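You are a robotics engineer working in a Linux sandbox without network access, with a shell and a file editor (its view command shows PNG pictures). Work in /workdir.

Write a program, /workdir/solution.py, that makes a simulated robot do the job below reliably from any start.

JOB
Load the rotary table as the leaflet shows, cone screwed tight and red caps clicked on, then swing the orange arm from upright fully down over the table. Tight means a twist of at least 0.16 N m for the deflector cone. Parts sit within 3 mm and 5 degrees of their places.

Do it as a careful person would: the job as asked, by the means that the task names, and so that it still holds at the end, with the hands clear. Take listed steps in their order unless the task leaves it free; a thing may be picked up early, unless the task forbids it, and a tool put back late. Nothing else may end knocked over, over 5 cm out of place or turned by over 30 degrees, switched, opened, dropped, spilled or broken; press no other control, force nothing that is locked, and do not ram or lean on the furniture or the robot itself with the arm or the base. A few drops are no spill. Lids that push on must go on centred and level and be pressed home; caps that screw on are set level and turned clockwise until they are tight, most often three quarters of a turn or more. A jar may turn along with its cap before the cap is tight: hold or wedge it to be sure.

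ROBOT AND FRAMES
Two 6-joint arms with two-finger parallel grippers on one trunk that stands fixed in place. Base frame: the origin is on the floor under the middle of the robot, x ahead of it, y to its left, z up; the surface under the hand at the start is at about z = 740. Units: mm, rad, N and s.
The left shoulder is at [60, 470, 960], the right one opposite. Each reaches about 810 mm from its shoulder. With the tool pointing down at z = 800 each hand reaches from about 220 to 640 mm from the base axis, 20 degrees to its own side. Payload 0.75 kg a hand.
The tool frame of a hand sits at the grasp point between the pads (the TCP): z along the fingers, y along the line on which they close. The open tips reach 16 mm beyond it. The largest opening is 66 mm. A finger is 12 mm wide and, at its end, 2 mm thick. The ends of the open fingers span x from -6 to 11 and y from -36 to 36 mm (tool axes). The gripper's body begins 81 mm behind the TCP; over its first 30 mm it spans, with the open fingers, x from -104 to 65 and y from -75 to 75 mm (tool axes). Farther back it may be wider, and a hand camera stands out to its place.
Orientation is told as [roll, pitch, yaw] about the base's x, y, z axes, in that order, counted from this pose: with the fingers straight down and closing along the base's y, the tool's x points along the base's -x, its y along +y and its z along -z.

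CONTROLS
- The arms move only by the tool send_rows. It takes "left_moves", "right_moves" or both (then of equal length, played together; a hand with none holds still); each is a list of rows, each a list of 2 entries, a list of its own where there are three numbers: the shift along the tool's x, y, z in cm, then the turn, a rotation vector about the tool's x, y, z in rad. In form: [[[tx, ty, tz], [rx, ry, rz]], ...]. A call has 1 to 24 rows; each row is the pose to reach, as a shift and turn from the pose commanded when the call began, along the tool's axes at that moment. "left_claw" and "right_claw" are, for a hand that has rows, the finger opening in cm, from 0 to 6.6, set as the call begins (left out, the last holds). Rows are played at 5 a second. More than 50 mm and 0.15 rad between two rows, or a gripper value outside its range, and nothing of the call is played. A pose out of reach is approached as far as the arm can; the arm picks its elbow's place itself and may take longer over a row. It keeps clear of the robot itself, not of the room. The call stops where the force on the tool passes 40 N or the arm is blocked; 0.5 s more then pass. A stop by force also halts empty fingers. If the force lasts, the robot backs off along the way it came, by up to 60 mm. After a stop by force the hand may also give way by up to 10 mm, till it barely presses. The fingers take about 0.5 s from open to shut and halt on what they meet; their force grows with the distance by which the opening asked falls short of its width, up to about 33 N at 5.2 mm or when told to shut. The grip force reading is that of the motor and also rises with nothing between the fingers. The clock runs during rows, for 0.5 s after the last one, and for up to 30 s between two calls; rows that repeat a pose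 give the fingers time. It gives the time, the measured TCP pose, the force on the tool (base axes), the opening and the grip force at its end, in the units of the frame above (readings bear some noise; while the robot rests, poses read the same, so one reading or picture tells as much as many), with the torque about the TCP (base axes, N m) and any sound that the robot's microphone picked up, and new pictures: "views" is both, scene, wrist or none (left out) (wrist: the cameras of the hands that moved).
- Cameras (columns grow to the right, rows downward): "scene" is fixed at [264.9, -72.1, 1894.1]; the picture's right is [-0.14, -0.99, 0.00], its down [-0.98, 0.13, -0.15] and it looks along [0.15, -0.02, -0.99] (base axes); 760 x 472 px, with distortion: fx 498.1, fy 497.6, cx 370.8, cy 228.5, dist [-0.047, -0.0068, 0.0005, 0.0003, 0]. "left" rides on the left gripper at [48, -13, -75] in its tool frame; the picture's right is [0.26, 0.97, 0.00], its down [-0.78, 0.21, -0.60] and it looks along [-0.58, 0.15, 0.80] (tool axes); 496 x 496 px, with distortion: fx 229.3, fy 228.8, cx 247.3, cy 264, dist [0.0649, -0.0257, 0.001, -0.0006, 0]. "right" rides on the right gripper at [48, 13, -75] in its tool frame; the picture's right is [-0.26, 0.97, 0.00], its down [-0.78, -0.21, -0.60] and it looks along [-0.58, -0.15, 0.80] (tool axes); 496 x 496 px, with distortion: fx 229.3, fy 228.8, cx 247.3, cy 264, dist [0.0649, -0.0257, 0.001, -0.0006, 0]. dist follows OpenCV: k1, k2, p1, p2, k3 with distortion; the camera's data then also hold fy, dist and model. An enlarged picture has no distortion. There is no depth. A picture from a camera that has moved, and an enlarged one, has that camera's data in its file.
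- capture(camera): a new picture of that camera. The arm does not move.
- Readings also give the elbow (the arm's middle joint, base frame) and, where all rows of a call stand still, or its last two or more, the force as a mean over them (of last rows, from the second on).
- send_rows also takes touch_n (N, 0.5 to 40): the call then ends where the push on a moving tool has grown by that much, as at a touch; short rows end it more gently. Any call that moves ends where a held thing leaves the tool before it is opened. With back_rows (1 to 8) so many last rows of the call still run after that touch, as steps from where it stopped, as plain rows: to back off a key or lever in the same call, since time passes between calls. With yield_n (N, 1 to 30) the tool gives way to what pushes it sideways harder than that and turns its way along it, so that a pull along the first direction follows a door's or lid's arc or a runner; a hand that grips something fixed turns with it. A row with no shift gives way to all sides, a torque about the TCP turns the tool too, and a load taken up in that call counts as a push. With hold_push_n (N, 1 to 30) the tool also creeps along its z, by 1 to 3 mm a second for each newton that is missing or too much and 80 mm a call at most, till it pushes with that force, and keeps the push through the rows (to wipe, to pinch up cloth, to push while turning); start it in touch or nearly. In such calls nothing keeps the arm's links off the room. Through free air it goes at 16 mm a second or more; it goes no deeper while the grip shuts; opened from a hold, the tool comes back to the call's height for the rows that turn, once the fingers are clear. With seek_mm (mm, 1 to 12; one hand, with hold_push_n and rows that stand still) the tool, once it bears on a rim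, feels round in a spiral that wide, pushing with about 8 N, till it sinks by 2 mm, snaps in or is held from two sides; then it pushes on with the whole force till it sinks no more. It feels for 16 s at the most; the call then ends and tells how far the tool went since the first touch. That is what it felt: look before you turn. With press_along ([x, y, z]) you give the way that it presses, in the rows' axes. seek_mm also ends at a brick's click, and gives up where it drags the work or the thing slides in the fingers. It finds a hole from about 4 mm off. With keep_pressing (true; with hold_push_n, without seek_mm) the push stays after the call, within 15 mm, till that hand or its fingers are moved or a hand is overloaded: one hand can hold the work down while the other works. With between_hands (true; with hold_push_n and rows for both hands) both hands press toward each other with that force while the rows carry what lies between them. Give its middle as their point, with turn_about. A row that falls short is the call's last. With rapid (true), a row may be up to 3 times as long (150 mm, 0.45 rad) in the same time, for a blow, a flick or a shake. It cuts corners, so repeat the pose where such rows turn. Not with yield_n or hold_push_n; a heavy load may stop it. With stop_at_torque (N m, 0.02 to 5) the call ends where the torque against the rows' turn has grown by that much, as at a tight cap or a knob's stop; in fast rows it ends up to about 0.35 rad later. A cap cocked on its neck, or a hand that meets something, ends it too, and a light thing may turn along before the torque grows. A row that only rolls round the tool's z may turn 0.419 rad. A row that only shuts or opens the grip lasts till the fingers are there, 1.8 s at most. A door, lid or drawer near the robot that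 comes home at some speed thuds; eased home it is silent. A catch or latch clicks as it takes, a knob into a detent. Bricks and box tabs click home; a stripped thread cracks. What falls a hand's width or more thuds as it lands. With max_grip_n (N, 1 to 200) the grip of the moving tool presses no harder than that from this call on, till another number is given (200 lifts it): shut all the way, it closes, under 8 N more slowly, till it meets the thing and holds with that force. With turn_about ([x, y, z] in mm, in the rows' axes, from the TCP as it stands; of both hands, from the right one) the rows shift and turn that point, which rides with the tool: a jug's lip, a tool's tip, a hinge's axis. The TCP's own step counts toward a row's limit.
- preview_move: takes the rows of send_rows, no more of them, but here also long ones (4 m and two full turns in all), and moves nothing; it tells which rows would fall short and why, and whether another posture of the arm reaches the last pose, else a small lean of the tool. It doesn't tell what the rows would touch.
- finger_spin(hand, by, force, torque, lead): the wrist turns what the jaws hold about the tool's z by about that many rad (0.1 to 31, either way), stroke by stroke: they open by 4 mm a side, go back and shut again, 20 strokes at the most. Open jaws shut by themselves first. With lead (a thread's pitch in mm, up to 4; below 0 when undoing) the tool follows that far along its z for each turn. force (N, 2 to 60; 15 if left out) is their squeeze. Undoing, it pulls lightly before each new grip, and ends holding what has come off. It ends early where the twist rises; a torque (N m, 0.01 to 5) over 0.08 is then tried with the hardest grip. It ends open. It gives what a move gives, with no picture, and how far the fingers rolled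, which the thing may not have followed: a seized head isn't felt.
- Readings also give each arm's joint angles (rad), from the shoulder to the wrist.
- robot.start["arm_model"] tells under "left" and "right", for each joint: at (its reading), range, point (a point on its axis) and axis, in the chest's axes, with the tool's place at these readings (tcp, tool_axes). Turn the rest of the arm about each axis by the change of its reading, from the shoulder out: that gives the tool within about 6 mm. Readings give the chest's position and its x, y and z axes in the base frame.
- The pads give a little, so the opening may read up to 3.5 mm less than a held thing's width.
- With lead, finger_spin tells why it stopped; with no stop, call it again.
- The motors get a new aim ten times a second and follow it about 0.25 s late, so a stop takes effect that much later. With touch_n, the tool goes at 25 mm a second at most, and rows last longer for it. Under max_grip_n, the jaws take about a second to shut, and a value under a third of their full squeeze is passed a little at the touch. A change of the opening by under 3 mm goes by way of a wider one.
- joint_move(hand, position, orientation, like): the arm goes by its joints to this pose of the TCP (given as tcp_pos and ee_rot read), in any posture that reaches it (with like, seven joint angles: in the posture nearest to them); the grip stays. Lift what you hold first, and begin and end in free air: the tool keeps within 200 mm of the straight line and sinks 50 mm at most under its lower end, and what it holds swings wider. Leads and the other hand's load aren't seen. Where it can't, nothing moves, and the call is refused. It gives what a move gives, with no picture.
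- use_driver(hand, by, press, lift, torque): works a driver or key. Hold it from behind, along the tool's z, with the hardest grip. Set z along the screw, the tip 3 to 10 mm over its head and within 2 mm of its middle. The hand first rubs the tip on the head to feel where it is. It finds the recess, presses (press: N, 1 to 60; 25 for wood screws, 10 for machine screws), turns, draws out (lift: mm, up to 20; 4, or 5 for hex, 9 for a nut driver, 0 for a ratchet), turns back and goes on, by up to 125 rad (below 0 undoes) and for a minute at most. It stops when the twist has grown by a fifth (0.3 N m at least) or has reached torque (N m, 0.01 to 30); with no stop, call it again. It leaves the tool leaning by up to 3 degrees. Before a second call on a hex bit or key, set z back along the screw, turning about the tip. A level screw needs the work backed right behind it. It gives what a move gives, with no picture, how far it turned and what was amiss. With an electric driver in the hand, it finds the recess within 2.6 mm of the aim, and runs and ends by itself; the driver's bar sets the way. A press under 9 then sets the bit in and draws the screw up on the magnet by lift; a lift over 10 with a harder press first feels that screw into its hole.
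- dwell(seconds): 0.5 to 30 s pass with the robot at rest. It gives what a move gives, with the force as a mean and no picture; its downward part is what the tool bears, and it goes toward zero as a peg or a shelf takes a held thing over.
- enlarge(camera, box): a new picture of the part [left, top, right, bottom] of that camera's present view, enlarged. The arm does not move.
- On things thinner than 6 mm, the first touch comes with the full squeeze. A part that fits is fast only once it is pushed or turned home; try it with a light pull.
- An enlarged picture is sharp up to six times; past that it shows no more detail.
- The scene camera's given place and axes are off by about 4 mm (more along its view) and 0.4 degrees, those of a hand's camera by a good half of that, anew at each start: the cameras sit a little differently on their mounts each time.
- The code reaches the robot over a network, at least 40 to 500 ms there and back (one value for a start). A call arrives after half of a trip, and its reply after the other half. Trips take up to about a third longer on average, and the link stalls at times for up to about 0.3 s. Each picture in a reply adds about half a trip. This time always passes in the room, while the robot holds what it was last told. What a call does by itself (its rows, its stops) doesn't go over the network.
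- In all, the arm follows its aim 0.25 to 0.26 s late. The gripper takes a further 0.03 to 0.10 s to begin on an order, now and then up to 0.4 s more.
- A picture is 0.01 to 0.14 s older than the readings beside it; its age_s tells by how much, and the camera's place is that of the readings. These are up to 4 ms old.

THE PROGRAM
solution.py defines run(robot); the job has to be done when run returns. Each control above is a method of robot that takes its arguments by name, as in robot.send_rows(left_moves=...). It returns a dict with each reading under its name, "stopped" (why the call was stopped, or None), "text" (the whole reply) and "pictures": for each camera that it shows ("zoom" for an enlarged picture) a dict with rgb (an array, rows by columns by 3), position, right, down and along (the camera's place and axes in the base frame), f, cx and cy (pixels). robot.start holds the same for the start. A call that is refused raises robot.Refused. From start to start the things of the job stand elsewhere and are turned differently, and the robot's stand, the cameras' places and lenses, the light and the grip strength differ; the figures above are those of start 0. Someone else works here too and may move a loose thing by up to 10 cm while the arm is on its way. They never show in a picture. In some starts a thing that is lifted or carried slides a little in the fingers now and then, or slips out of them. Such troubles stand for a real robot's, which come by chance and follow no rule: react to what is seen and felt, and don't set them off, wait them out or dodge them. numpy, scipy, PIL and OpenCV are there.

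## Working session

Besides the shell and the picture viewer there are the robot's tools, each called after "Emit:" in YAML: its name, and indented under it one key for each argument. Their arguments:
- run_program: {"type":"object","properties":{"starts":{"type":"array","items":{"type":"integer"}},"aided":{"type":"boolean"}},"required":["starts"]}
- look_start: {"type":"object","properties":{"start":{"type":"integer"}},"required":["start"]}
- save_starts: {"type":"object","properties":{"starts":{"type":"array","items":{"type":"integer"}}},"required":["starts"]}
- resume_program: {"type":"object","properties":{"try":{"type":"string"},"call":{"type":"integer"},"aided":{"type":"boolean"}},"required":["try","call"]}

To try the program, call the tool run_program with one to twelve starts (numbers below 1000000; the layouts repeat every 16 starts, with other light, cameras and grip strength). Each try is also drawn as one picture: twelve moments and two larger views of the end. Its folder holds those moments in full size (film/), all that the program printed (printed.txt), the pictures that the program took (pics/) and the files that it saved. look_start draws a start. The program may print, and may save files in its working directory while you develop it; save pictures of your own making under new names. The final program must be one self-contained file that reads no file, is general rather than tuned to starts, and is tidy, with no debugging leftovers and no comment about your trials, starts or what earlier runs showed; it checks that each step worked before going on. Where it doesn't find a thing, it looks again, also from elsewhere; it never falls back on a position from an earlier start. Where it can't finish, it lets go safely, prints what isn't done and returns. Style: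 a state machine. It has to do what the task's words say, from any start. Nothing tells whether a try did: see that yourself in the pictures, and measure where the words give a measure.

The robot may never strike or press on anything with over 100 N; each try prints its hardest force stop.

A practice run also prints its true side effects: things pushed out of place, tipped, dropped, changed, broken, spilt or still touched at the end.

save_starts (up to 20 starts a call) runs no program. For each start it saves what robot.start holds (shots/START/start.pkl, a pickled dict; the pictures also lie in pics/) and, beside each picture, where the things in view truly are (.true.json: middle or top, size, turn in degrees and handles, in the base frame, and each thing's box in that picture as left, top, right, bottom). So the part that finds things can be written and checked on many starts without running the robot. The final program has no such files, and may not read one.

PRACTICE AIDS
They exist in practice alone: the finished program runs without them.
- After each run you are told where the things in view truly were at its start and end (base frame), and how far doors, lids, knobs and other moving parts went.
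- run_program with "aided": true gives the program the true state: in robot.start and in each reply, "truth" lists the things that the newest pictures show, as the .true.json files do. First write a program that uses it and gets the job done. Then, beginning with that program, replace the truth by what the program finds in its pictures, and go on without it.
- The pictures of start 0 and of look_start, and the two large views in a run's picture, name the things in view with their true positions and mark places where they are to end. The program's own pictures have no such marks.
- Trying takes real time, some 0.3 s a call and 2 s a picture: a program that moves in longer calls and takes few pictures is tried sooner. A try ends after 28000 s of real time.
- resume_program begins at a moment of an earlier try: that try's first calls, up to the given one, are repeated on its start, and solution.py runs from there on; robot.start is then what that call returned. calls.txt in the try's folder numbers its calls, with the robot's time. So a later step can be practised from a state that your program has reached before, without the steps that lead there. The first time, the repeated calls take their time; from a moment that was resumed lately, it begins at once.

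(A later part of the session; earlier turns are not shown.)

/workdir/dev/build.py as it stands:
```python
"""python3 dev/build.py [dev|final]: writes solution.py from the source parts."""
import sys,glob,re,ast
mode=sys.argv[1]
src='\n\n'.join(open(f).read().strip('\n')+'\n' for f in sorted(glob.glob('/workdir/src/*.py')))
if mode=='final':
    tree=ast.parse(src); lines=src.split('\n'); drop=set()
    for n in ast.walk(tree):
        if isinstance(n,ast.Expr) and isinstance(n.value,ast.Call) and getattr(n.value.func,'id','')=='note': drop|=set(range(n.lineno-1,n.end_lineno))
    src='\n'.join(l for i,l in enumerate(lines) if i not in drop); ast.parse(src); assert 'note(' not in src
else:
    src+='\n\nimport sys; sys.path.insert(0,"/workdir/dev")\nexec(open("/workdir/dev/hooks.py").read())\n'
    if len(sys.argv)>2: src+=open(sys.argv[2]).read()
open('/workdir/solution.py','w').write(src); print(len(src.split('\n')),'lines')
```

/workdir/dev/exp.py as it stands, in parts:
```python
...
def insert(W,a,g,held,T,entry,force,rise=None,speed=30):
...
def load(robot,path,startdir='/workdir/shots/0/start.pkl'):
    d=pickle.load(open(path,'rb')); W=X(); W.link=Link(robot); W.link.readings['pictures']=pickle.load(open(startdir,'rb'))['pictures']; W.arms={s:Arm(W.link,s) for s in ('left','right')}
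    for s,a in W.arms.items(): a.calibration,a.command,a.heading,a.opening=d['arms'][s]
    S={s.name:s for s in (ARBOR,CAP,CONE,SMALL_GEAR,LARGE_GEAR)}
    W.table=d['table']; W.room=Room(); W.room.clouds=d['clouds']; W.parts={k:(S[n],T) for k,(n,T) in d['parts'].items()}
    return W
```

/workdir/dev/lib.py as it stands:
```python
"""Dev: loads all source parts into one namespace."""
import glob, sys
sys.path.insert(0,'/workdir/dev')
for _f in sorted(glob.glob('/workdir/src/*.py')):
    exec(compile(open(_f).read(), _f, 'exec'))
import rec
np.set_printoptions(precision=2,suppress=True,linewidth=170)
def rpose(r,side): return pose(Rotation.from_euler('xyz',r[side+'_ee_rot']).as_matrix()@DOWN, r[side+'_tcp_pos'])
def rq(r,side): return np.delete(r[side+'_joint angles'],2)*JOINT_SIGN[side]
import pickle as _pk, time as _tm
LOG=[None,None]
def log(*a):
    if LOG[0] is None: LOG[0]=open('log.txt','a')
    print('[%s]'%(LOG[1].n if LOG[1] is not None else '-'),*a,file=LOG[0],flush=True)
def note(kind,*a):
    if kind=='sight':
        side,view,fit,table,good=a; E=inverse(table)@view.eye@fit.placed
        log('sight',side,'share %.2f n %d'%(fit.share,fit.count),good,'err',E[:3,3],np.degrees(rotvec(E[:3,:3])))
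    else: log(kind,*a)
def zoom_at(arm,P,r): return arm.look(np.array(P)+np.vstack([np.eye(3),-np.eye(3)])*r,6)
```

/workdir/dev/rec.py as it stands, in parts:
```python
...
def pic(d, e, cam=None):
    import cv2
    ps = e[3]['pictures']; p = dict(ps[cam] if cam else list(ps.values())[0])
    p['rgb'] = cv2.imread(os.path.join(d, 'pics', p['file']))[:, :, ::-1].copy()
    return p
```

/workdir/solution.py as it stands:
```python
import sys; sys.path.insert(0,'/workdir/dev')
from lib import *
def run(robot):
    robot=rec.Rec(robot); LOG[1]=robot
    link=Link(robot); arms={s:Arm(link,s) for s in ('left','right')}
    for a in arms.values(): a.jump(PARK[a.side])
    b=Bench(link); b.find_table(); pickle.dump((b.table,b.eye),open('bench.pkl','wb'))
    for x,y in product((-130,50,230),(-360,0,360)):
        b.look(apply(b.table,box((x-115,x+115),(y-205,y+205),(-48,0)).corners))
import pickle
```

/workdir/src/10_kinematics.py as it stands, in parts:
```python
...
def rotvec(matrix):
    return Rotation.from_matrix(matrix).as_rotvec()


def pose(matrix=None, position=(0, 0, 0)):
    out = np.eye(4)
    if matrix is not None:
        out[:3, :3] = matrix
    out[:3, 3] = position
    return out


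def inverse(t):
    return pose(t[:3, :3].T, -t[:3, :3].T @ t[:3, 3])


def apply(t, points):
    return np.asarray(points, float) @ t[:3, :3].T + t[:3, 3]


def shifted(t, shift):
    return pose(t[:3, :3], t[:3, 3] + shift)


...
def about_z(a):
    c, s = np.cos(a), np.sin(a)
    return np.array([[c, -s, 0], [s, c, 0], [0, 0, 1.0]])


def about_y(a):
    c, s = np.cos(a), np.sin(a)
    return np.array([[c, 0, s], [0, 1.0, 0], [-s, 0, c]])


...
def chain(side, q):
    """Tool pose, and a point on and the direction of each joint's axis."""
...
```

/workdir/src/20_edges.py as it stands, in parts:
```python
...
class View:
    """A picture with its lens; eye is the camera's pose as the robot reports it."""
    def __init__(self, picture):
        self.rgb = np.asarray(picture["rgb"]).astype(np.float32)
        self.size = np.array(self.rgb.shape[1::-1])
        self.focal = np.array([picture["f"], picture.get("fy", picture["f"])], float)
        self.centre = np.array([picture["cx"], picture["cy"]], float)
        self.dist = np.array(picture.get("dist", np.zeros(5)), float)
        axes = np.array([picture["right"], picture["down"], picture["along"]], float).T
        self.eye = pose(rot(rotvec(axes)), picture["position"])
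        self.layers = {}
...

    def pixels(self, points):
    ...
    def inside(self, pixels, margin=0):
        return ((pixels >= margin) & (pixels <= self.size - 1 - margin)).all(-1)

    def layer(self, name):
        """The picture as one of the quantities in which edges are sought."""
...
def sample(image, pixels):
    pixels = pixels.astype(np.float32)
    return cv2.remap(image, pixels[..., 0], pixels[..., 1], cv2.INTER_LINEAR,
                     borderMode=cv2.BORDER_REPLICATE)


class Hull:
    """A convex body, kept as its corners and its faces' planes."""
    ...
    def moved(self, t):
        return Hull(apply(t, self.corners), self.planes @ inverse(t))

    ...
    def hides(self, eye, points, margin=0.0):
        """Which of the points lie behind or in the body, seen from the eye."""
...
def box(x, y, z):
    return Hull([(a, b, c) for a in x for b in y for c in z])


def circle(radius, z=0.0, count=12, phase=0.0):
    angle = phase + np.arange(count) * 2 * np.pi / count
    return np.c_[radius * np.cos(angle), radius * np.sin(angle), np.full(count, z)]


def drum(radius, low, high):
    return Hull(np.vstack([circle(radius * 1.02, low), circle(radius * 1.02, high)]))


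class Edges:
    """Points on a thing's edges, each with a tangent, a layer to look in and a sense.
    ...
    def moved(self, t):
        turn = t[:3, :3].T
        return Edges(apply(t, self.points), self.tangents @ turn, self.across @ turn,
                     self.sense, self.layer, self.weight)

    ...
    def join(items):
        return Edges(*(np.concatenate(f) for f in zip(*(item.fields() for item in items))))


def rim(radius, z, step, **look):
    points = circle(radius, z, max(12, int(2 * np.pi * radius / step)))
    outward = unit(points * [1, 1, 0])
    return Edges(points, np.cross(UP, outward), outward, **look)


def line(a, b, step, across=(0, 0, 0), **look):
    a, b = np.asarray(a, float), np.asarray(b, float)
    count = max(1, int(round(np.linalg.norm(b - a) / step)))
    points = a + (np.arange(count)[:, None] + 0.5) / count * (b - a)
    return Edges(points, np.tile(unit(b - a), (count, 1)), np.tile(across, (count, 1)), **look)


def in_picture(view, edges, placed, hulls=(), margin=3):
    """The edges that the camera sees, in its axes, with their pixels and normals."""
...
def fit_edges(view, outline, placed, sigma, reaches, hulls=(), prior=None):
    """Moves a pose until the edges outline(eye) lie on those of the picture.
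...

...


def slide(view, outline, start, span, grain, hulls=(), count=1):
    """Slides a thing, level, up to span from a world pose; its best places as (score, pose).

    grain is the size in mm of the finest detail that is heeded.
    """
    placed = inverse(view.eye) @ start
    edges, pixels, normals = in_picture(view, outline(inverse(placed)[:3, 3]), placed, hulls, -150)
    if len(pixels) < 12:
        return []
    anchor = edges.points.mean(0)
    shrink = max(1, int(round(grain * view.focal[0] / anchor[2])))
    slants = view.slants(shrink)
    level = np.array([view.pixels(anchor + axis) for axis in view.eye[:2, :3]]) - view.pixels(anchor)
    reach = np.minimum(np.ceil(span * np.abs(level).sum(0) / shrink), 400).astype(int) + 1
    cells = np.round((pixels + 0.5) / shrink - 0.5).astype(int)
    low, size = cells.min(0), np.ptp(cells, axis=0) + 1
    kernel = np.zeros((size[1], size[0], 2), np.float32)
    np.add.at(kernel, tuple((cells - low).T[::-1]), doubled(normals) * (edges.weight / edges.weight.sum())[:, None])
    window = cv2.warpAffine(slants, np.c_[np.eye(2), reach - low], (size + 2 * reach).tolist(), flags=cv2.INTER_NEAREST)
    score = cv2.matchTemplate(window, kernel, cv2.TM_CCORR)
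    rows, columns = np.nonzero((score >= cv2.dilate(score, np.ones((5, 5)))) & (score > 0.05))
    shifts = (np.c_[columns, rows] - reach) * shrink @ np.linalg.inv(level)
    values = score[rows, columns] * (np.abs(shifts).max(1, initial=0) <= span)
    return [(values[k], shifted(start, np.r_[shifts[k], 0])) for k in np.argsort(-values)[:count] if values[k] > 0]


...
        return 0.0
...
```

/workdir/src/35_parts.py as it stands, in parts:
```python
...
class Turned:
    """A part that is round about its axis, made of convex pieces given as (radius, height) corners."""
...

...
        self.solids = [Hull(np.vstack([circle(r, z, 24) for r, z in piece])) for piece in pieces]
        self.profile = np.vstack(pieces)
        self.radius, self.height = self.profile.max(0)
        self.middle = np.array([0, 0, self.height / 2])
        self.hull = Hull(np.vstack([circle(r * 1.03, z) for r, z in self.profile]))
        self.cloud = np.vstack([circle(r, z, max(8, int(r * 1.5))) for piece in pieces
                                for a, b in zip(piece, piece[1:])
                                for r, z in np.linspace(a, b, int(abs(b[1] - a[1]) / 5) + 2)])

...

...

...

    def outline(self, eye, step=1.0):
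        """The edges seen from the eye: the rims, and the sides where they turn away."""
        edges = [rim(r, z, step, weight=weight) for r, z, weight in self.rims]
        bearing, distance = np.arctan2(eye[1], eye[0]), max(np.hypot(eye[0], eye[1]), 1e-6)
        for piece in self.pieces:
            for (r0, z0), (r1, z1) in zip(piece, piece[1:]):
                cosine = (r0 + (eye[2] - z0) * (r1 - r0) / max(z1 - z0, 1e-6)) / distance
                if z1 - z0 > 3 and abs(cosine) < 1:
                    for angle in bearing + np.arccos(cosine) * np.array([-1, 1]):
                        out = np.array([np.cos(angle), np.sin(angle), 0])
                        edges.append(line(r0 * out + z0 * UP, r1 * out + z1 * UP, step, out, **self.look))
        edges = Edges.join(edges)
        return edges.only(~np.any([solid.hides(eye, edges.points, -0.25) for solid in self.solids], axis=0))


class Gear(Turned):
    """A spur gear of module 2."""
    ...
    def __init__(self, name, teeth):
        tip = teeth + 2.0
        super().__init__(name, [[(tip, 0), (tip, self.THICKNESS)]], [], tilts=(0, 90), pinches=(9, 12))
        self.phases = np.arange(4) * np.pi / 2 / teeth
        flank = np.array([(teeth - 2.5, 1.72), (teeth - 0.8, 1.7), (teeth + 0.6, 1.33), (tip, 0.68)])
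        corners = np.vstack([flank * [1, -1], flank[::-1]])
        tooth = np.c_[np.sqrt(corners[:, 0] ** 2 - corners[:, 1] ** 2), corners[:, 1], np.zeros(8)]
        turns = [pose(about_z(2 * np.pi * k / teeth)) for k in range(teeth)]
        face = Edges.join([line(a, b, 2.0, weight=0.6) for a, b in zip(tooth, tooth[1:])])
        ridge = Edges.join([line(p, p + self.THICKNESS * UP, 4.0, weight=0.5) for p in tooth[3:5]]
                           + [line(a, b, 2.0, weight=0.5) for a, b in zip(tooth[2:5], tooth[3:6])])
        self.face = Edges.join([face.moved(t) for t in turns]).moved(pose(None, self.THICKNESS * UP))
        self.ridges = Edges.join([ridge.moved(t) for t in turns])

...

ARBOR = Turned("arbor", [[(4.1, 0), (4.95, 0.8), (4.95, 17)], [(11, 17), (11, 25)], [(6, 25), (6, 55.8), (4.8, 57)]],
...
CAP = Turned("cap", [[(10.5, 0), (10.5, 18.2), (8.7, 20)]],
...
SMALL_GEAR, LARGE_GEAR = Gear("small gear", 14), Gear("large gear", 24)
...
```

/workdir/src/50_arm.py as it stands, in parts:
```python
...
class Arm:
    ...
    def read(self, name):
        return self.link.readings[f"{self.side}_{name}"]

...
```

```bash
cd /workdir
cat > src/40_room.py <<'E'
# ---------------------------------------------------------------- the hand's body


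def finger_hull(*sections):
    return Hull([(x, y, z) for z, xs, ys in sections for x in xs for y in ys])


# One finger, with y counted outward from where its pad is.
FINGER = [finger_hull((16.8, (-3, 8.5), (0, 2.5)), (-40, (-24, 26), (3, 28))),
          finger_hull((-40, (-27, 29), (3, 29)), (-78, (-27, 29), (4, 32)))]
BODY = [box((-32, 24), (-76, 76), (-106, -76)),
        box((-35, 35), (-36, 36), (-235, -100)),
        Hull([(x, y, z) for y in (-23, 23) for x, z in
              ((-104, -92), (-64, -78), (-20, -106), (-20, -140), (-62, -140), (-98, -122))])]
BODY_MARGIN = 3.0  # the hand's body keeps this much more distance than its fingers
FOREARM_RADIUS = 42.0
PLATFORM = box((-250, 180), (-602, 602), (780, 835))


def nominal_mount(side):
    """The pose of a hand's camera in its tool frame."""
    s = 1 if side == "left" else -1
    axes = np.array([[0.2557 * s, 0.9668, 0], [-0.776, 0.205 * s, -0.5965], [-0.5765, 0.1526 * s, 0.8027]])
    return pose(rot(rotvec(axes.T)), [47.7, -12.7 * s, -74.6])


HAND = {side: BODY + [box((-12, 12), (-12, 12), (-24, 1)).moved(nominal_mount(side))] for side in SHOULDER}
HAND_CORNERS = {side: np.vstack([hull.corners for hull in hulls]) for side, hulls in HAND.items()}


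def finger_hulls(opening):
    """Both fingers' hulls in the tool frame."""
    sides = [pose(np.diag([1.0, s, 1.0]), [0, s * opening / 2, 0]) for s in (1, -1)]
    return [hull.moved(t) for t in sides for hull in FINGER]


class Obstacles:
    """Points on the things that a hand must keep clear of; the bench and the platform count too."""

    def __init__(self, clouds):
        self.points = np.vstack([np.zeros((0, 3))] + clouds)
        self.tree = cKDTree(self.points)

    def near(self, centre, radius):
        offsets = self.points - centre
        return self.points[np.einsum("ij,ij->i", offsets, offsets) < radius ** 2]

    def clearance(self, side, tool, opening, load=None, floor=BENCH_Z):
        """The hand's distance from the nearest obstacle, up to 40 mm. The fingertips may go
        down to the floor; load is the hull of a carried thing, in the tool frame."""
        corners = apply(tool, HAND_CORNERS[side])
        tips = FINGER[0].corners + [0, opening / 2, 0]
        lowest = apply(tool, np.vstack([tips, tips * [1, -1, 1]]))[:, 2].min() - floor
        room = min(40.0, corners[:, 2].min() - floor - BODY_MARGIN, PLATFORM.distance(corners).min() - BODY_MARGIN,
                   3 + 5 * lowest)
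        points = apply(inverse(tool), self.near(apply(tool, [0, 0, -90]), 180)) if room > -5 else []
        if len(points):
            front, back = points[points[:, 2] > -100], points[points[:, 2] < -30]
            folded = np.c_[front[:, 0], np.abs(front[:, 1]) - opening / 2, front[:, 2]]
            room = min([room] + [hull.distance(folded).min(initial=40) for hull in FINGER]
                       + [hull.distance(back).min(initial=43) - BODY_MARGIN for hull in HAND[side]]
                       + ([load.distance(front).min(initial=40)] if load else []))
        return room

    def arm_clearance(self, side, q):
        _, joints, _ = chain(side, q)
        spine = np.linspace(joints[2], joints[3], 12)
        return min(self.tree.query(spine, distance_upper_bound=120)[0].min(), 120) - FOREARM_RADIUS
E
cat > src/30_things.py <<'E'
# ---------------------------------------------------------------- the things that stay where they are

BENCH_Z = 740.0


def box_cloud(x, y, z, step=7.0):
    """Points on the sides and top of a box."""
    ticks = [np.linspace(a, b, int(np.ceil((b - a) / step)) + 1) for a, b in (x, y, z)]
    grid = np.stack(np.meshgrid(*ticks), -1).reshape(-1, 3)
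    return grid[np.isin(grid[:, 0], x) | np.isin(grid[:, 1], y) | (grid[:, 2] == z[1])]


def drum_cloud(radius, low, high, step=4.0):
    count = max(8, int(2 * np.pi * radius / step))
    wall = [circle(radius, z, count) for z in np.linspace(low, high, int(np.ceil((high - low) / 8)) + 1)]
    lid = [circle(r, high, max(1, int(2 * np.pi * r / 12))) for r in np.arange(0, radius - 4, 12.0)]
    return np.vstack(wall + lid)


def frame(corners, step):
    return Edges.join([line(a, b, step) for a, b in zip(corners, np.roll(corners, 1, 0))])


def rectangle(x, y, z, step):
    return frame([(x, y, z), (-x, y, z), (-x, -y, z), (x, -y, z)], step)


# The rotary table's frame sits on top of the disc, in the middle, with x towards the orange arm's post.
DISC_Z = BENCH_Z + 48.0
DISC_RADIUS = 110.0
SOCKETS = circle(78.0, 0.0, 6, np.pi / 6)
RING_COLOUR = ["blue", "yellow"] * 3
RING_RADII = {"blue": (26.1, 29.15), "yellow": (16.5, 20.1)}
SOCKET_TOP = 18.0
HUB_TOP = 12.0
STUD_TOP = 22.0
HINGE = np.array([140.0, 0.0, 120.0])
RINGS = Edges.join([rim(radius, 0.0, 3.0, sense=sense, layer=colour).moved(pose(None, place))
                    for place, colour in zip(SOCKETS, RING_COLOUR)
                    for radius, sense in zip(RING_RADII[colour], (1, -1))])
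BOLTS = circle(156.0, -38.0, 4, np.pi / 4)
TABLE_KNOBS = ([drum(12.0, 0.0, SOCKET_TOP).moved(pose(None, place)) for place in SOCKETS] + [drum(14.0, 0.0, HUB_TOP)]
               + [drum(7.0, 0.0, 6.0).moved(pose(None, place)) for place in BOLTS])
TABLE_BULK = [Hull(np.vstack([circle(DISC_RADIUS, z, 32) for z in (-38, -1.5)])),
              box((121, 162), (-23, 23), (-40, 138)), box((128, 152), (-12, 12), (138, 317))]
TABLE_CLOUD = np.vstack([rectangle(120, 120, -38, 3.0).points, drum_cloud(DISC_RADIUS, -22, 0, 5.0),
                         rectangle(115, 115, -38, 6.0).points, box_cloud((118, 172), (-40, 40), (-36, -36), 4.0),
                         box_cloud((121, 162), (-23, 23), (-38, 140)), box_cloud((132, 148), (-30, 30), (112, 128)),
                         drum_cloud(14, 6, HUB_TOP), drum_cloud(4, 16, STUD_TOP)]
                        + [drum_cloud(12, 10, SOCKET_TOP) + place for place in SOCKETS]
                        + [drum_cloud(7, 6, 6) + place for place in BOLTS])
# The orange arm, upright, with its handle, nozzle and hose.
LEVER_CLOUD = np.vstack([box_cloud((128, 152), (-12, 12), (120, 277)), drum_cloud(11, 277, 317) + [140, 0, 0],
                         box_cloud((96, 128), (-8, 8), (252, 268)), box_cloud((152, 182), (-4, 4), (160, 268), 10.0)])


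class Fixture:
    """A tray, rack or stand. half is half its length and width, floor the height at which parts lie on it."""

    def __init__(self, name, edges, cloud, half, floor, knobs=(), bulk=()):
        self.name, self.edges, self.cloud, self.half, self.floor = name, edges, cloud, half, floor
        self.knobs, self.bulk = knobs, bulk

    def outline(self, eye):
        return self.edges


def tray(name, x, y):
    edges = Edges.join([rectangle(x - inset, y - inset, 10, 5.0) for inset in (0, 2.5)])
    return Fixture(name, edges, np.vstack([rectangle(x - k, y - k, 11, 2.5).points for k in (0, 3)]), (x, y), 4.0)


def rack():
    places = [pose(None, [x, y, 0]) for x in (-26, 26) for y in (-52, 0, 52)]
    edges = Edges.join([rectangle(54, 80, 8, 5.0)] + [rim(9, 26, 5.0).moved(t) for t in places])
    cloud = np.vstack([rectangle(54, 80, 8, 3.0).points] + [apply(t, drum_cloud(9, 16, 26)) for t in places])
    return Fixture("rack", edges, cloud, (54, 80), 8.0, [drum(9, 8, 26).moved(t) for t in places])


def leaflet():
    corners = np.array([(0, 210, 1), (140, 210, 270), (140, -210, 270), (0, -210, 1)], float)
    cloud = np.vstack([line(a, a * [1, -1, 1], 8.0).points for a in np.linspace(corners[0], corners[1], 26)])
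    return Fixture("leaflet", frame(corners, 6.0), cloud, (0, 0), 0.0,
                   bulk=[Hull(np.vstack([corners, [(200, 210, 0), (200, -210, 0)]]))])


FIXTURES = [tray("steel tray", 65, 105), tray("blue tray", 85, 130), rack(), leaflet()]
E
cat > src/45_world.py <<'E'
# ---------------------------------------------------------------- what is where


class Part:
    """A part with its pose in the world; slot is its place on the rotary table once it is there."""

    def __init__(self, shape, placed, score=0.0):
        self.shape, self.placed, self.score = shape, placed, score
        self.slot = None

    @property
    def middle(self):
        return apply(self.placed, self.shape.middle)

    @property
    def cloud(self):
        return apply(self.placed, self.shape.cloud)

    @property
    def hull(self):
        return self.shape.hull.moved(self.placed)

    @property
    def tilt(self):
        return np.arccos(np.clip(self.placed[2, 2], -1, 1))


class World:
    """The rotary table, the fixtures round it and the parts."""

    def __init__(self, table):
        self.table = table
        self.fixtures = []
        self.parts = []
        self.refuted = []  # what seemed a part from afar and was none from close by
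        self.clouds = {"table": apply(table, TABLE_CLOUD), "lever": apply(table, LEVER_CLOUD)}
        self.knobs = [hull.moved(table) for hull in TABLE_KNOBS]
        self.bulk = [hull.moved(table) for hull in TABLE_BULK]

    def add_fixture(self, fixture, placed):
        self.fixtures.append((fixture, placed))
        self.clouds[fixture.name] = apply(placed, fixture.cloud)
        self.knobs += [hull.moved(placed) for hull in fixture.knobs]
        self.bulk += [hull.moved(placed) for hull in fixture.bulk]

    def obstacles(self, *without):
        return Obstacles([cloud for name, cloud in self.clouds.items() if name not in without]
                         + [part.cloud for part in self.parts if part not in without])

    def floor(self, point):
        """The height of the surface at a point."""
        local = apply(inverse(self.table), point)[:2]
        if np.linalg.norm(local) < DISC_RADIUS:
            return DISC_Z
        if np.abs(local).max() < 120:
            return BENCH_Z + 10
        for fixture, placed in self.fixtures:
            if (np.abs(apply(inverse(placed), point)[:2]) < fixture.half).all():
                return BENCH_Z + fixture.floor
        return BENCH_Z

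    def loose(self, shape=None):
        return [part for part in self.parts if part.slot is None and shape in (None, part.shape)]

    def missing(self):
        """The shapes of which fewer are known than the job needs."""
        return [shape for shape, count in NEEDED.items() if sum(part.shape is shape for part in self.parts) < count]
E
python3 - <<'E'
s=open('/workdir/src/35_parts.py').read()
s=s.replace('''    def __init__(self, name, pieces, rims, layer="tone", sense=0):
        self.name, self.pieces, self.rims = name, pieces, rims
        self.look = dict(layer=layer, sense=sense)
''','''    def __init__(self, name, pieces, rims, colour="steel", tilts=(0,), pinches=()):
        """tilts are the angles of the axis at which it can rest, pinches the heights at which to hold it."""
        self.name, self.pieces, self.rims, self.colour = name, pieces, rims, colour
        self.tilts, self.pinches = np.radians(tilts), pinches
        self.look = {"steel": {}, "dark": {"sense": 1}, "red": {"layer": "red", "sense": -1}}[colour]
''')
s=s.replace('''    def outline(self, eye, step=1.0):
        """The edges seen''','''    def resting(self, tilt, heading, spot):
        """Its pose when it rests on a spot, with its middle above that."""
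        axes = about_z(heading) @ about_y(tilt)
        lowest = (self.profile @ [-np.sin(tilt), np.cos(tilt)]).min()
        return pose(axes, spot - (axes @ self.middle) * [1, 1, 0] - lowest * UP)

    def postures(self, tilt):
        """The headings worth telling apart at a tilt."""
        if abs(np.sin(tilt)) < 0.1:
            return self.phases
        return np.linspace(0, 2 * np.pi, int(self.height * 0.4) + 12, endpoint=False)

    def outline(self, eye, step=1.0):
        """The edges seen''',1)
s=s.replace('''(tip, self.THICKNESS)]], [])''','''(tip, self.THICKNESS)]], [], tilts=(0, 90), pinches=(9, 12))''')
s=s[:s.index('ARBOR = ')]+'''ARBOR = Turned("arbor", [[(4.1, 0), (4.95, 0.8), (4.95, 17)], [(11, 17), (11, 25)], [(6, 25), (6, 55.8), (4.8, 57)]],
               [(4.95, 0.8, 1), (11, 17, 1), (11, 25, 1), (6, 25, 0.5), (6, 55.8, 1), (4.8, 57, 1)],
               "steel", (0, 99.2), (39, 48))
CAP = Turned("cap", [[(10.5, 0), (10.5, 18.2), (8.7, 20)]],
             [(6.5, 0, 1), (10.5, 0, 1), (10.5, 15.1, 0.5), (10.5, 18.2, 1), (8.7, 20, 1)], "red", (0, 90, 180), (10, 14))
CONE = Turned("cone", [[(18, 0), (18, 16)], [(17, 16.3), (1.8, 34)]], [(18, 0, 1), (17, 16.3, 1), (1.8, 34, 1)],
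              "dark", (0, 90, 131.6), (9, 12))
SMALL_GEAR, LARGE_GEAR = Gear("small gear", 14), Gear("large gear", 24)
NEEDED = {CONE: 1, ARBOR: 6, SMALL_GEAR: 3, LARGE_GEAR: 3, CAP: 6}
'''
open('/workdir/src/35_parts.py','w').write(s)
E
cat > src/47_finding.py <<'E'
# ---------------------------------------------------------------- finding things in pictures

LEAST_SCORE = 0.24


def seek_rings(view, centre, span, turns, scales):
    """Rough pose of the rotary table, from its painted rings, within span of the given centre."""
    ticks = np.arange(-span - 116, span + 116.1, 2.0)
    x, y = np.meshgrid(ticks + centre[0], ticks + centre[1])
    stencils = np.zeros((len(turns), 2, 117, 117), np.float32)
    for stencil, turn in zip(stencils, turns):
        for k, place in enumerate(SOCKETS @ about_z(turn).T):
            middle = np.round((place[:2] / 2 + 58) * 16).astype(int)
            cv2.circle(stencil[k % 2], middle.tolist(), int(4 * sum(RING_RADII[RING_COLOUR[k]])), 1, 2, shift=4)
    best, found = -np.inf, None
    for scale in scales:
        z = view.eye[2, 3] + (centre[2] - view.eye[2, 3]) * scale
        points = apply(inverse(view.eye), np.stack([x, y, np.full_like(x, z)], -1))
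        pixels = view.pixels(points)
        seen = view.inside(pixels) & (points[..., 2] > 10)
        paints = [np.clip(sample(view.layer(colour), pixels) - 8, 0, 12) * seen for colour in RING_COLOUR[:2]]
        lines = [cv2.GaussianBlur(p, (0, 0), 1) - cv2.GaussianBlur(p, (0, 0), 4) for p in paints]
        for stencil, turn in zip(stencils, turns):
            score = sum(cv2.matchTemplate(lines[k].astype(np.float32), stencil[k], cv2.TM_CCORR) for k in (0, 1))
            _, top, _, spot = cv2.minMaxLoc(score)
            if top > best:
                best = top
                found = pose(about_z(turn), [centre[0] - span + 2 * spot[0], centre[1] - span + 2 * spot[1], z])
    return found


def cells(centre, half, span):
    """Middles of squares, span to either side, that cover a rectangle."""
    counts = np.ceil(np.asarray(half) / span - 1e-6).astype(int)
    return [centre + [x * span, y * span, 0] for x, y in product(*(range(1 - n, n, 2) for n in counts))]


def find_fixture(view, fixture, table):
    """The pose of a fixture on the bench round the rotary table, or None."""
    tries = [found for spot in cells(table[:3, 3] + [70, 0, BENCH_Z - DISC_Z], (280, 490), 70.0)
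             for turn in np.radians(np.arange(-16, 16.1, 2))
             for found in slide(view, fixture.outline, pose(about_z(turn), spot), 75.0, 2.0)]
    fits = [view.eye @ fit_edges(view, fixture.outline, inverse(view.eye) @ placed, [8, 8, 1, 0.003, 0.003, 0.04],
                                 (5, 4, 3, 2, 2)).placed for _, placed in sorted(tries, key=lambda t: -t[0])[:12]]
    score, placed = max(((support(view, fixture.outline, placed, 2.0), placed) for placed in fits), key=lambda t: t[0])
    note("fixture", fixture.name, score, placed[:3, 3] - table[:3, 3], np.degrees(rotvec(placed[:3, :3])[2]))
    return placed if score > 0.3 else None


def has_colour(view, shape, placed, hulls=()):
    """Whether a part at that pose would be in plain view, and the picture has its colour there."""
    to_eye = inverse(view.eye)
    points = apply(to_eye @ placed, shape.middle + 0.8 * (shape.cloud - shape.middle))
    seen = view.inside(view.pixels(points)) & (points[:, 2] > 10)
    for hull in hulls:
        seen &= ~hull.hides(np.zeros(3), points)
    if seen.mean() < 0.3:
        return False
    pixels = view.pixels(points[seen])[None]
    red, blue = (np.median(sample(view.layer(name), pixels)) for name in ("red", "blue"))
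    if shape.colour == "red" or red > 12 or blue > 12:
        return shape.colour == "red" and red > 20
    middle = apply(to_eye @ placed, shape.middle)
    around = view.pixels(middle + circle(max(shape.radius, shape.height / 2) * 1.6, 0, 24))[None]
    light = np.percentile(sample(view.rgb, around).max(-1), 65)
    own = sample(view.rgb, pixels).max(-1)
    return np.median(own) < 0.7 * light if shape.colour == "dark" else np.percentile(own, 80) > 0.55 * light


def refine(view, shape, placed, sigma, hulls=(), slack=2.0):
    """Fits a part to the picture, from up to slack mm off. sigma tells how far it may be from placed:
    sideways, in height, in tilt about a level axis across it, and in any other way."""
    scale = view.focal[0] / np.linalg.norm(apply(placed, shape.middle) - view.eye[:3, 3])
    centred = pose(about_z(np.arctan2(placed[1, 2], placed[0, 2])), apply(placed, shape.middle))
    inner = inverse(centred) @ placed
    upright = abs(placed[2, 2]) > 0.99
    side, height, tilt = sigma
    turns = [tilt, tilt, 0.2] if upright else [tilt, max(tilt, 0.1), 0.2]
    step = max(0.8, 1.2 / scale)
    fit = fit_edges(view, lambda eye: shape.outline(apply(inverse(inner), eye), step).moved(inner),
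                    inverse(view.eye) @ centred, [side, side, height] + turns,
                    np.maximum(scale * slack * np.array([1, 0.75, 0.5, 0.3, 0.2, 0.15]), 1.5), hulls)
    placed = view.eye @ fit.placed @ inner
    return Part(shape, placed, support(view, shape.outline, placed, 0.5, hulls))


def covers(view, hull, part):
    """The share of a part that lies in line with a hull, as seen from the camera."""
    eye = view.eye[:3, 3]
    return hull.hides(eye, eye + 3 * (part.cloud - eye)).mean()


def overlap(view, a, b):
    """Whether two finds cannot both be true."""
    return (covers(view, a.hull, b) > 0.6 or covers(view, b.hull, a) > 0.6
            or (a.hull.distance(b.cloud) < -2).mean() > 0.25)


def shapes_worth_trying(view, shapes, spot, span):
    """The shapes whose colour, and some edges, show near a spot."""
    region = box(*([c - span - 12, c + span + 12] for c in spot[:2]), (spot[2], spot[2] + 30)).corners
    points = apply(inverse(view.eye), region)
    pixels = np.clip(view.pixels(points), 0, view.size).astype(int)
    window = np.s_[pixels[:, 1].min():pixels[:, 1].max(), pixels[:, 0].min():pixels[:, 0].max()]
    light = view.rgb[window].max(-1, initial=0)
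    least = 60 * (view.focal[0] / points[:, 2].mean()) ** 2
    if points[:, 2].min() < 10 or light.size < 4 * least:
        return []
    shown = {"red": (view.layer("red")[window] > 20).sum() > least,
             "dark": (light < 0.6 * np.median(view.rgb[::8, ::8].max(-1))).sum() > 4 * least,
             "steel": (np.linalg.norm(view.slants(1)[window], axis=-1) > 0.5).sum() > 0.25 * least}
    return [shape for shape in shapes if shown[shape.colour]]


def search(view, world, shapes, centre, half, fallen=True):
    """All that looks like one of the shapes within a rectangle of the surface that centre lies on."""
    distance = np.linalg.norm(centre - view.eye[:3, 3])
    span, eye = min(0.05 * distance, 55.0, max(half)), view.eye[:3, 3]
    step = max(1.2, 1.5 * distance / view.focal[0])
    hulls = view.fingers + [hull.moved(inverse(view.eye)) for hull in world.bulk]
    found = []
    for spot in cells(centre, half, span):
        for shape in shapes_worth_trying(view, shapes, spot, span):
            for tilt in shape.tilts[:None if fallen else 1]:
                tries = [hit for heading in shape.postures(tilt) for hit in
                         slide(view, lambda e: shape.outline(e, step), shape.resting(tilt, heading, spot), span + 2, 1.0, count=5)]
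                taken = []
                for score, placed in sorted(tries, key=lambda t: -t[0])[:30]:
                    middle = apply(placed, shape.middle)
                    rise = world.floor(middle) - spot[2]
                    if score < 0.55 * LEAST_SCORE or abs(rise) > 12 or len(taken) > 5:
                        continue
                    placed = shifted(placed, (eye - middle) * rise / (eye - middle)[2])
                    if any(gap(placed, other)[0] < 6 for other in taken) or not has_colour(view, shape, placed, hulls):
                        continue
                    taken.append(placed)
                    part = refine(view, shape, placed, (4, 1.0, 0.01), hulls, 2.0 if tilt == 0 else 3.0)
                    if part.score > LEAST_SCORE and max(covers(view, knob, part) for knob in world.knobs) < 0.55:
                        part.view = view
                        found.append(part)
    return found


def adopt(world, finds):
    """Takes the best finds into the world, as many of each shape as are still missing."""
    for part in sorted(finds, key=lambda part: -part.score + 0.04 * (part.tilt > 0.5)):
        refuted = any(other.shape is part.shape and np.linalg.norm(other.middle - part.middle) < 8 for other in world.refuted)
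        if part.shape in world.missing() and not refuted and not any(overlap(part.view, part, other) for other in world.parts):
            world.parts.append(part)
E
python3 - <<'E'
s=open('/workdir/src/20_edges.py').read()
s=s.replace("        self.layers = {}\n","        self.layers = {}\n        self.fingers = []  # hulls, in the camera's axes, of the fingers that are in the picture\n")
s+='''

def support(view, outline, placed, grain, hulls=()):
    """How well the picture's edges run along those of a thing at a world pose, from 0 to 1."""
    placed = inverse(view.eye) @ placed
    whole = outline(inverse(placed)[:3, 3])
    edges, pixels, normals = in_picture(view, whole, placed, hulls)
    if len(pixels) < max(12, 0.25 * len(whole.points)):
        return 0.0
    shrink = max(1, int(round(grain * view.focal[0] / edges.points[:, 2].mean())))
    slants = sample(view.slants(shrink), ((pixels + 0.5) / shrink - 0.5)[None])[0]
    return np.average((slants * doubled(normals)).sum(1), weights=edges.weight) * (len(pixels) / len(whole.points)) ** 0.3
'''
s=s.replace('''    doubled = np.c_[normals[:, 0] ** 2 - normals[:, 1] ** 2, 2 * normals[:, 0] * normals[:, 1]]
''','').replace("doubled * (edges","doubled(normals) * (edges").replace('''def slide(''','''def doubled(normals):
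    return np.c_[normals[:, 0] ** 2 - normals[:, 1] ** 2, 2 * normals[:, 0] * normals[:, 1]]


def slide(''')
open('/workdir/src/20_edges.py','w').write(s)
E
cat > dev/det.py <<'E'
import sys; sys.path.insert(0,'/workdir/dev')
from lib import *
import pickle,time,json,glob
def note(*a): 
    if VERB: print('  ',*a)
import lib; lib.note=note; VERB=True
def loadscene(s):
    d=glob.glob(f'/workdir/runs/01[23]_start{s}')[0]; R=rec.load(d); table,eye=pickle.load(open(d+'/bench.pkl','rb'))
    V=[View(rec.pic(d,e)) for e in R[3:]]
    for v in V: v.eye=eye
    return table,V[0],V[2:]
def drawall(v,world):
    im=np.ascontiguousarray(v.rgb.astype(np.uint8)[:,:,::-1])
    for sh,T,c in [(p.shape,p.placed,(0,255,0)) for p in world.parts]+[(f,T,(0,255,255)) for f,T in world.fixtures]:
        P=inverse(v.eye)@T; e,px,n=in_picture(v,sh.outline(inverse(P)[:3,3]),P)
        for p in px[::2]: cv2.circle(im,(int(p[0]*16),int(p[1]*16)),6,c,-1,cv2.LINE_AA,4)
    return im
if __name__=='__main__':
  for s in map(int,sys.argv[1:]):
    table,full,tiles=loadscene(s); w=World(table); t=time.time(); print('start',s,table[:3,3])
    for f in FIXTURES:
        T=find_fixture(full,f,table)
        if T is not None: w.add_fixture(f,T)
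    print(time.time()-t); cv2.imwrite(f'/workdir/view/f{s}.png',drawall(full,w))
E
python3 dev/det.py 0 1 4 15
```

```text
start 0 [ 506.16 -167.86  788.  ]
   fixture steel tray 0.5931687972580688 [ 90.24 287.55 -47.91] 3.284011105965235
   fixture blue tray 0.8969833211518579 [ -33.33 -287.85  -47.83] 0.16293753086921423
   fixture rack 0.8256639951379631 [-75.43 250.15 -48.38] 0.17497009372766942
   fixture leaflet 0.8118161792561087 [250.77 199.29 -48.1 ] 12.143789199318002
24.281041383743286
start 1 [ 454.36 -316.81  788.  ]
   fixture steel tray 0.7048677847419763 [ 73.05 265.18 -47.9 ] 5.1603337991846585
   fixture blue tray 0.8723031942837328 [ -33.45 -291.    -47.96] 0.15180937480973863
   fixture rack 0.7594850739819472 [-74.59 250.33 -48.31] 0.2031171440689077
   fixture leaflet 0.8853081039426552 [276.9  280.66 -46.72] -7.482301609191646
29.63416051864624
start 4 [ 455.9  -320.25  788.  ]
   fixture steel tray 0.7472169127907279 [ 85.72 272.09 -48.02] -0.1759470460737514
   fixture blue tray 0.8439070104122677 [ -58.26 -284.81  -48.  ] -8.073966322197972
   fixture rack 0.4938861611652336 [-60.54 249.91 -48.02] -3.0834965532250975
   fixture leaflet 0.751405399475213 [254.08 230.82 -47.97] -5.737041749831148
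27.670602083206177
start 15 [ 456.   -321.53  788.  ]
   fixture steel tray 0.5518178172867737 [ 81.38 274.4  -48.2 ] 0.2663671297848009
   fixture blue tray 0.8984952973586762 [ -33.55 -290.76  -47.99] 0.27721280191596226
   fixture rack 0.8319216214222166 [-74.9  249.49 -48.7 ] 0.2167648190989611
   fixture leaflet 0.7551275999556784 [289.87 166.66 -48.08] 5.855291869680241
35.65490007400513
```

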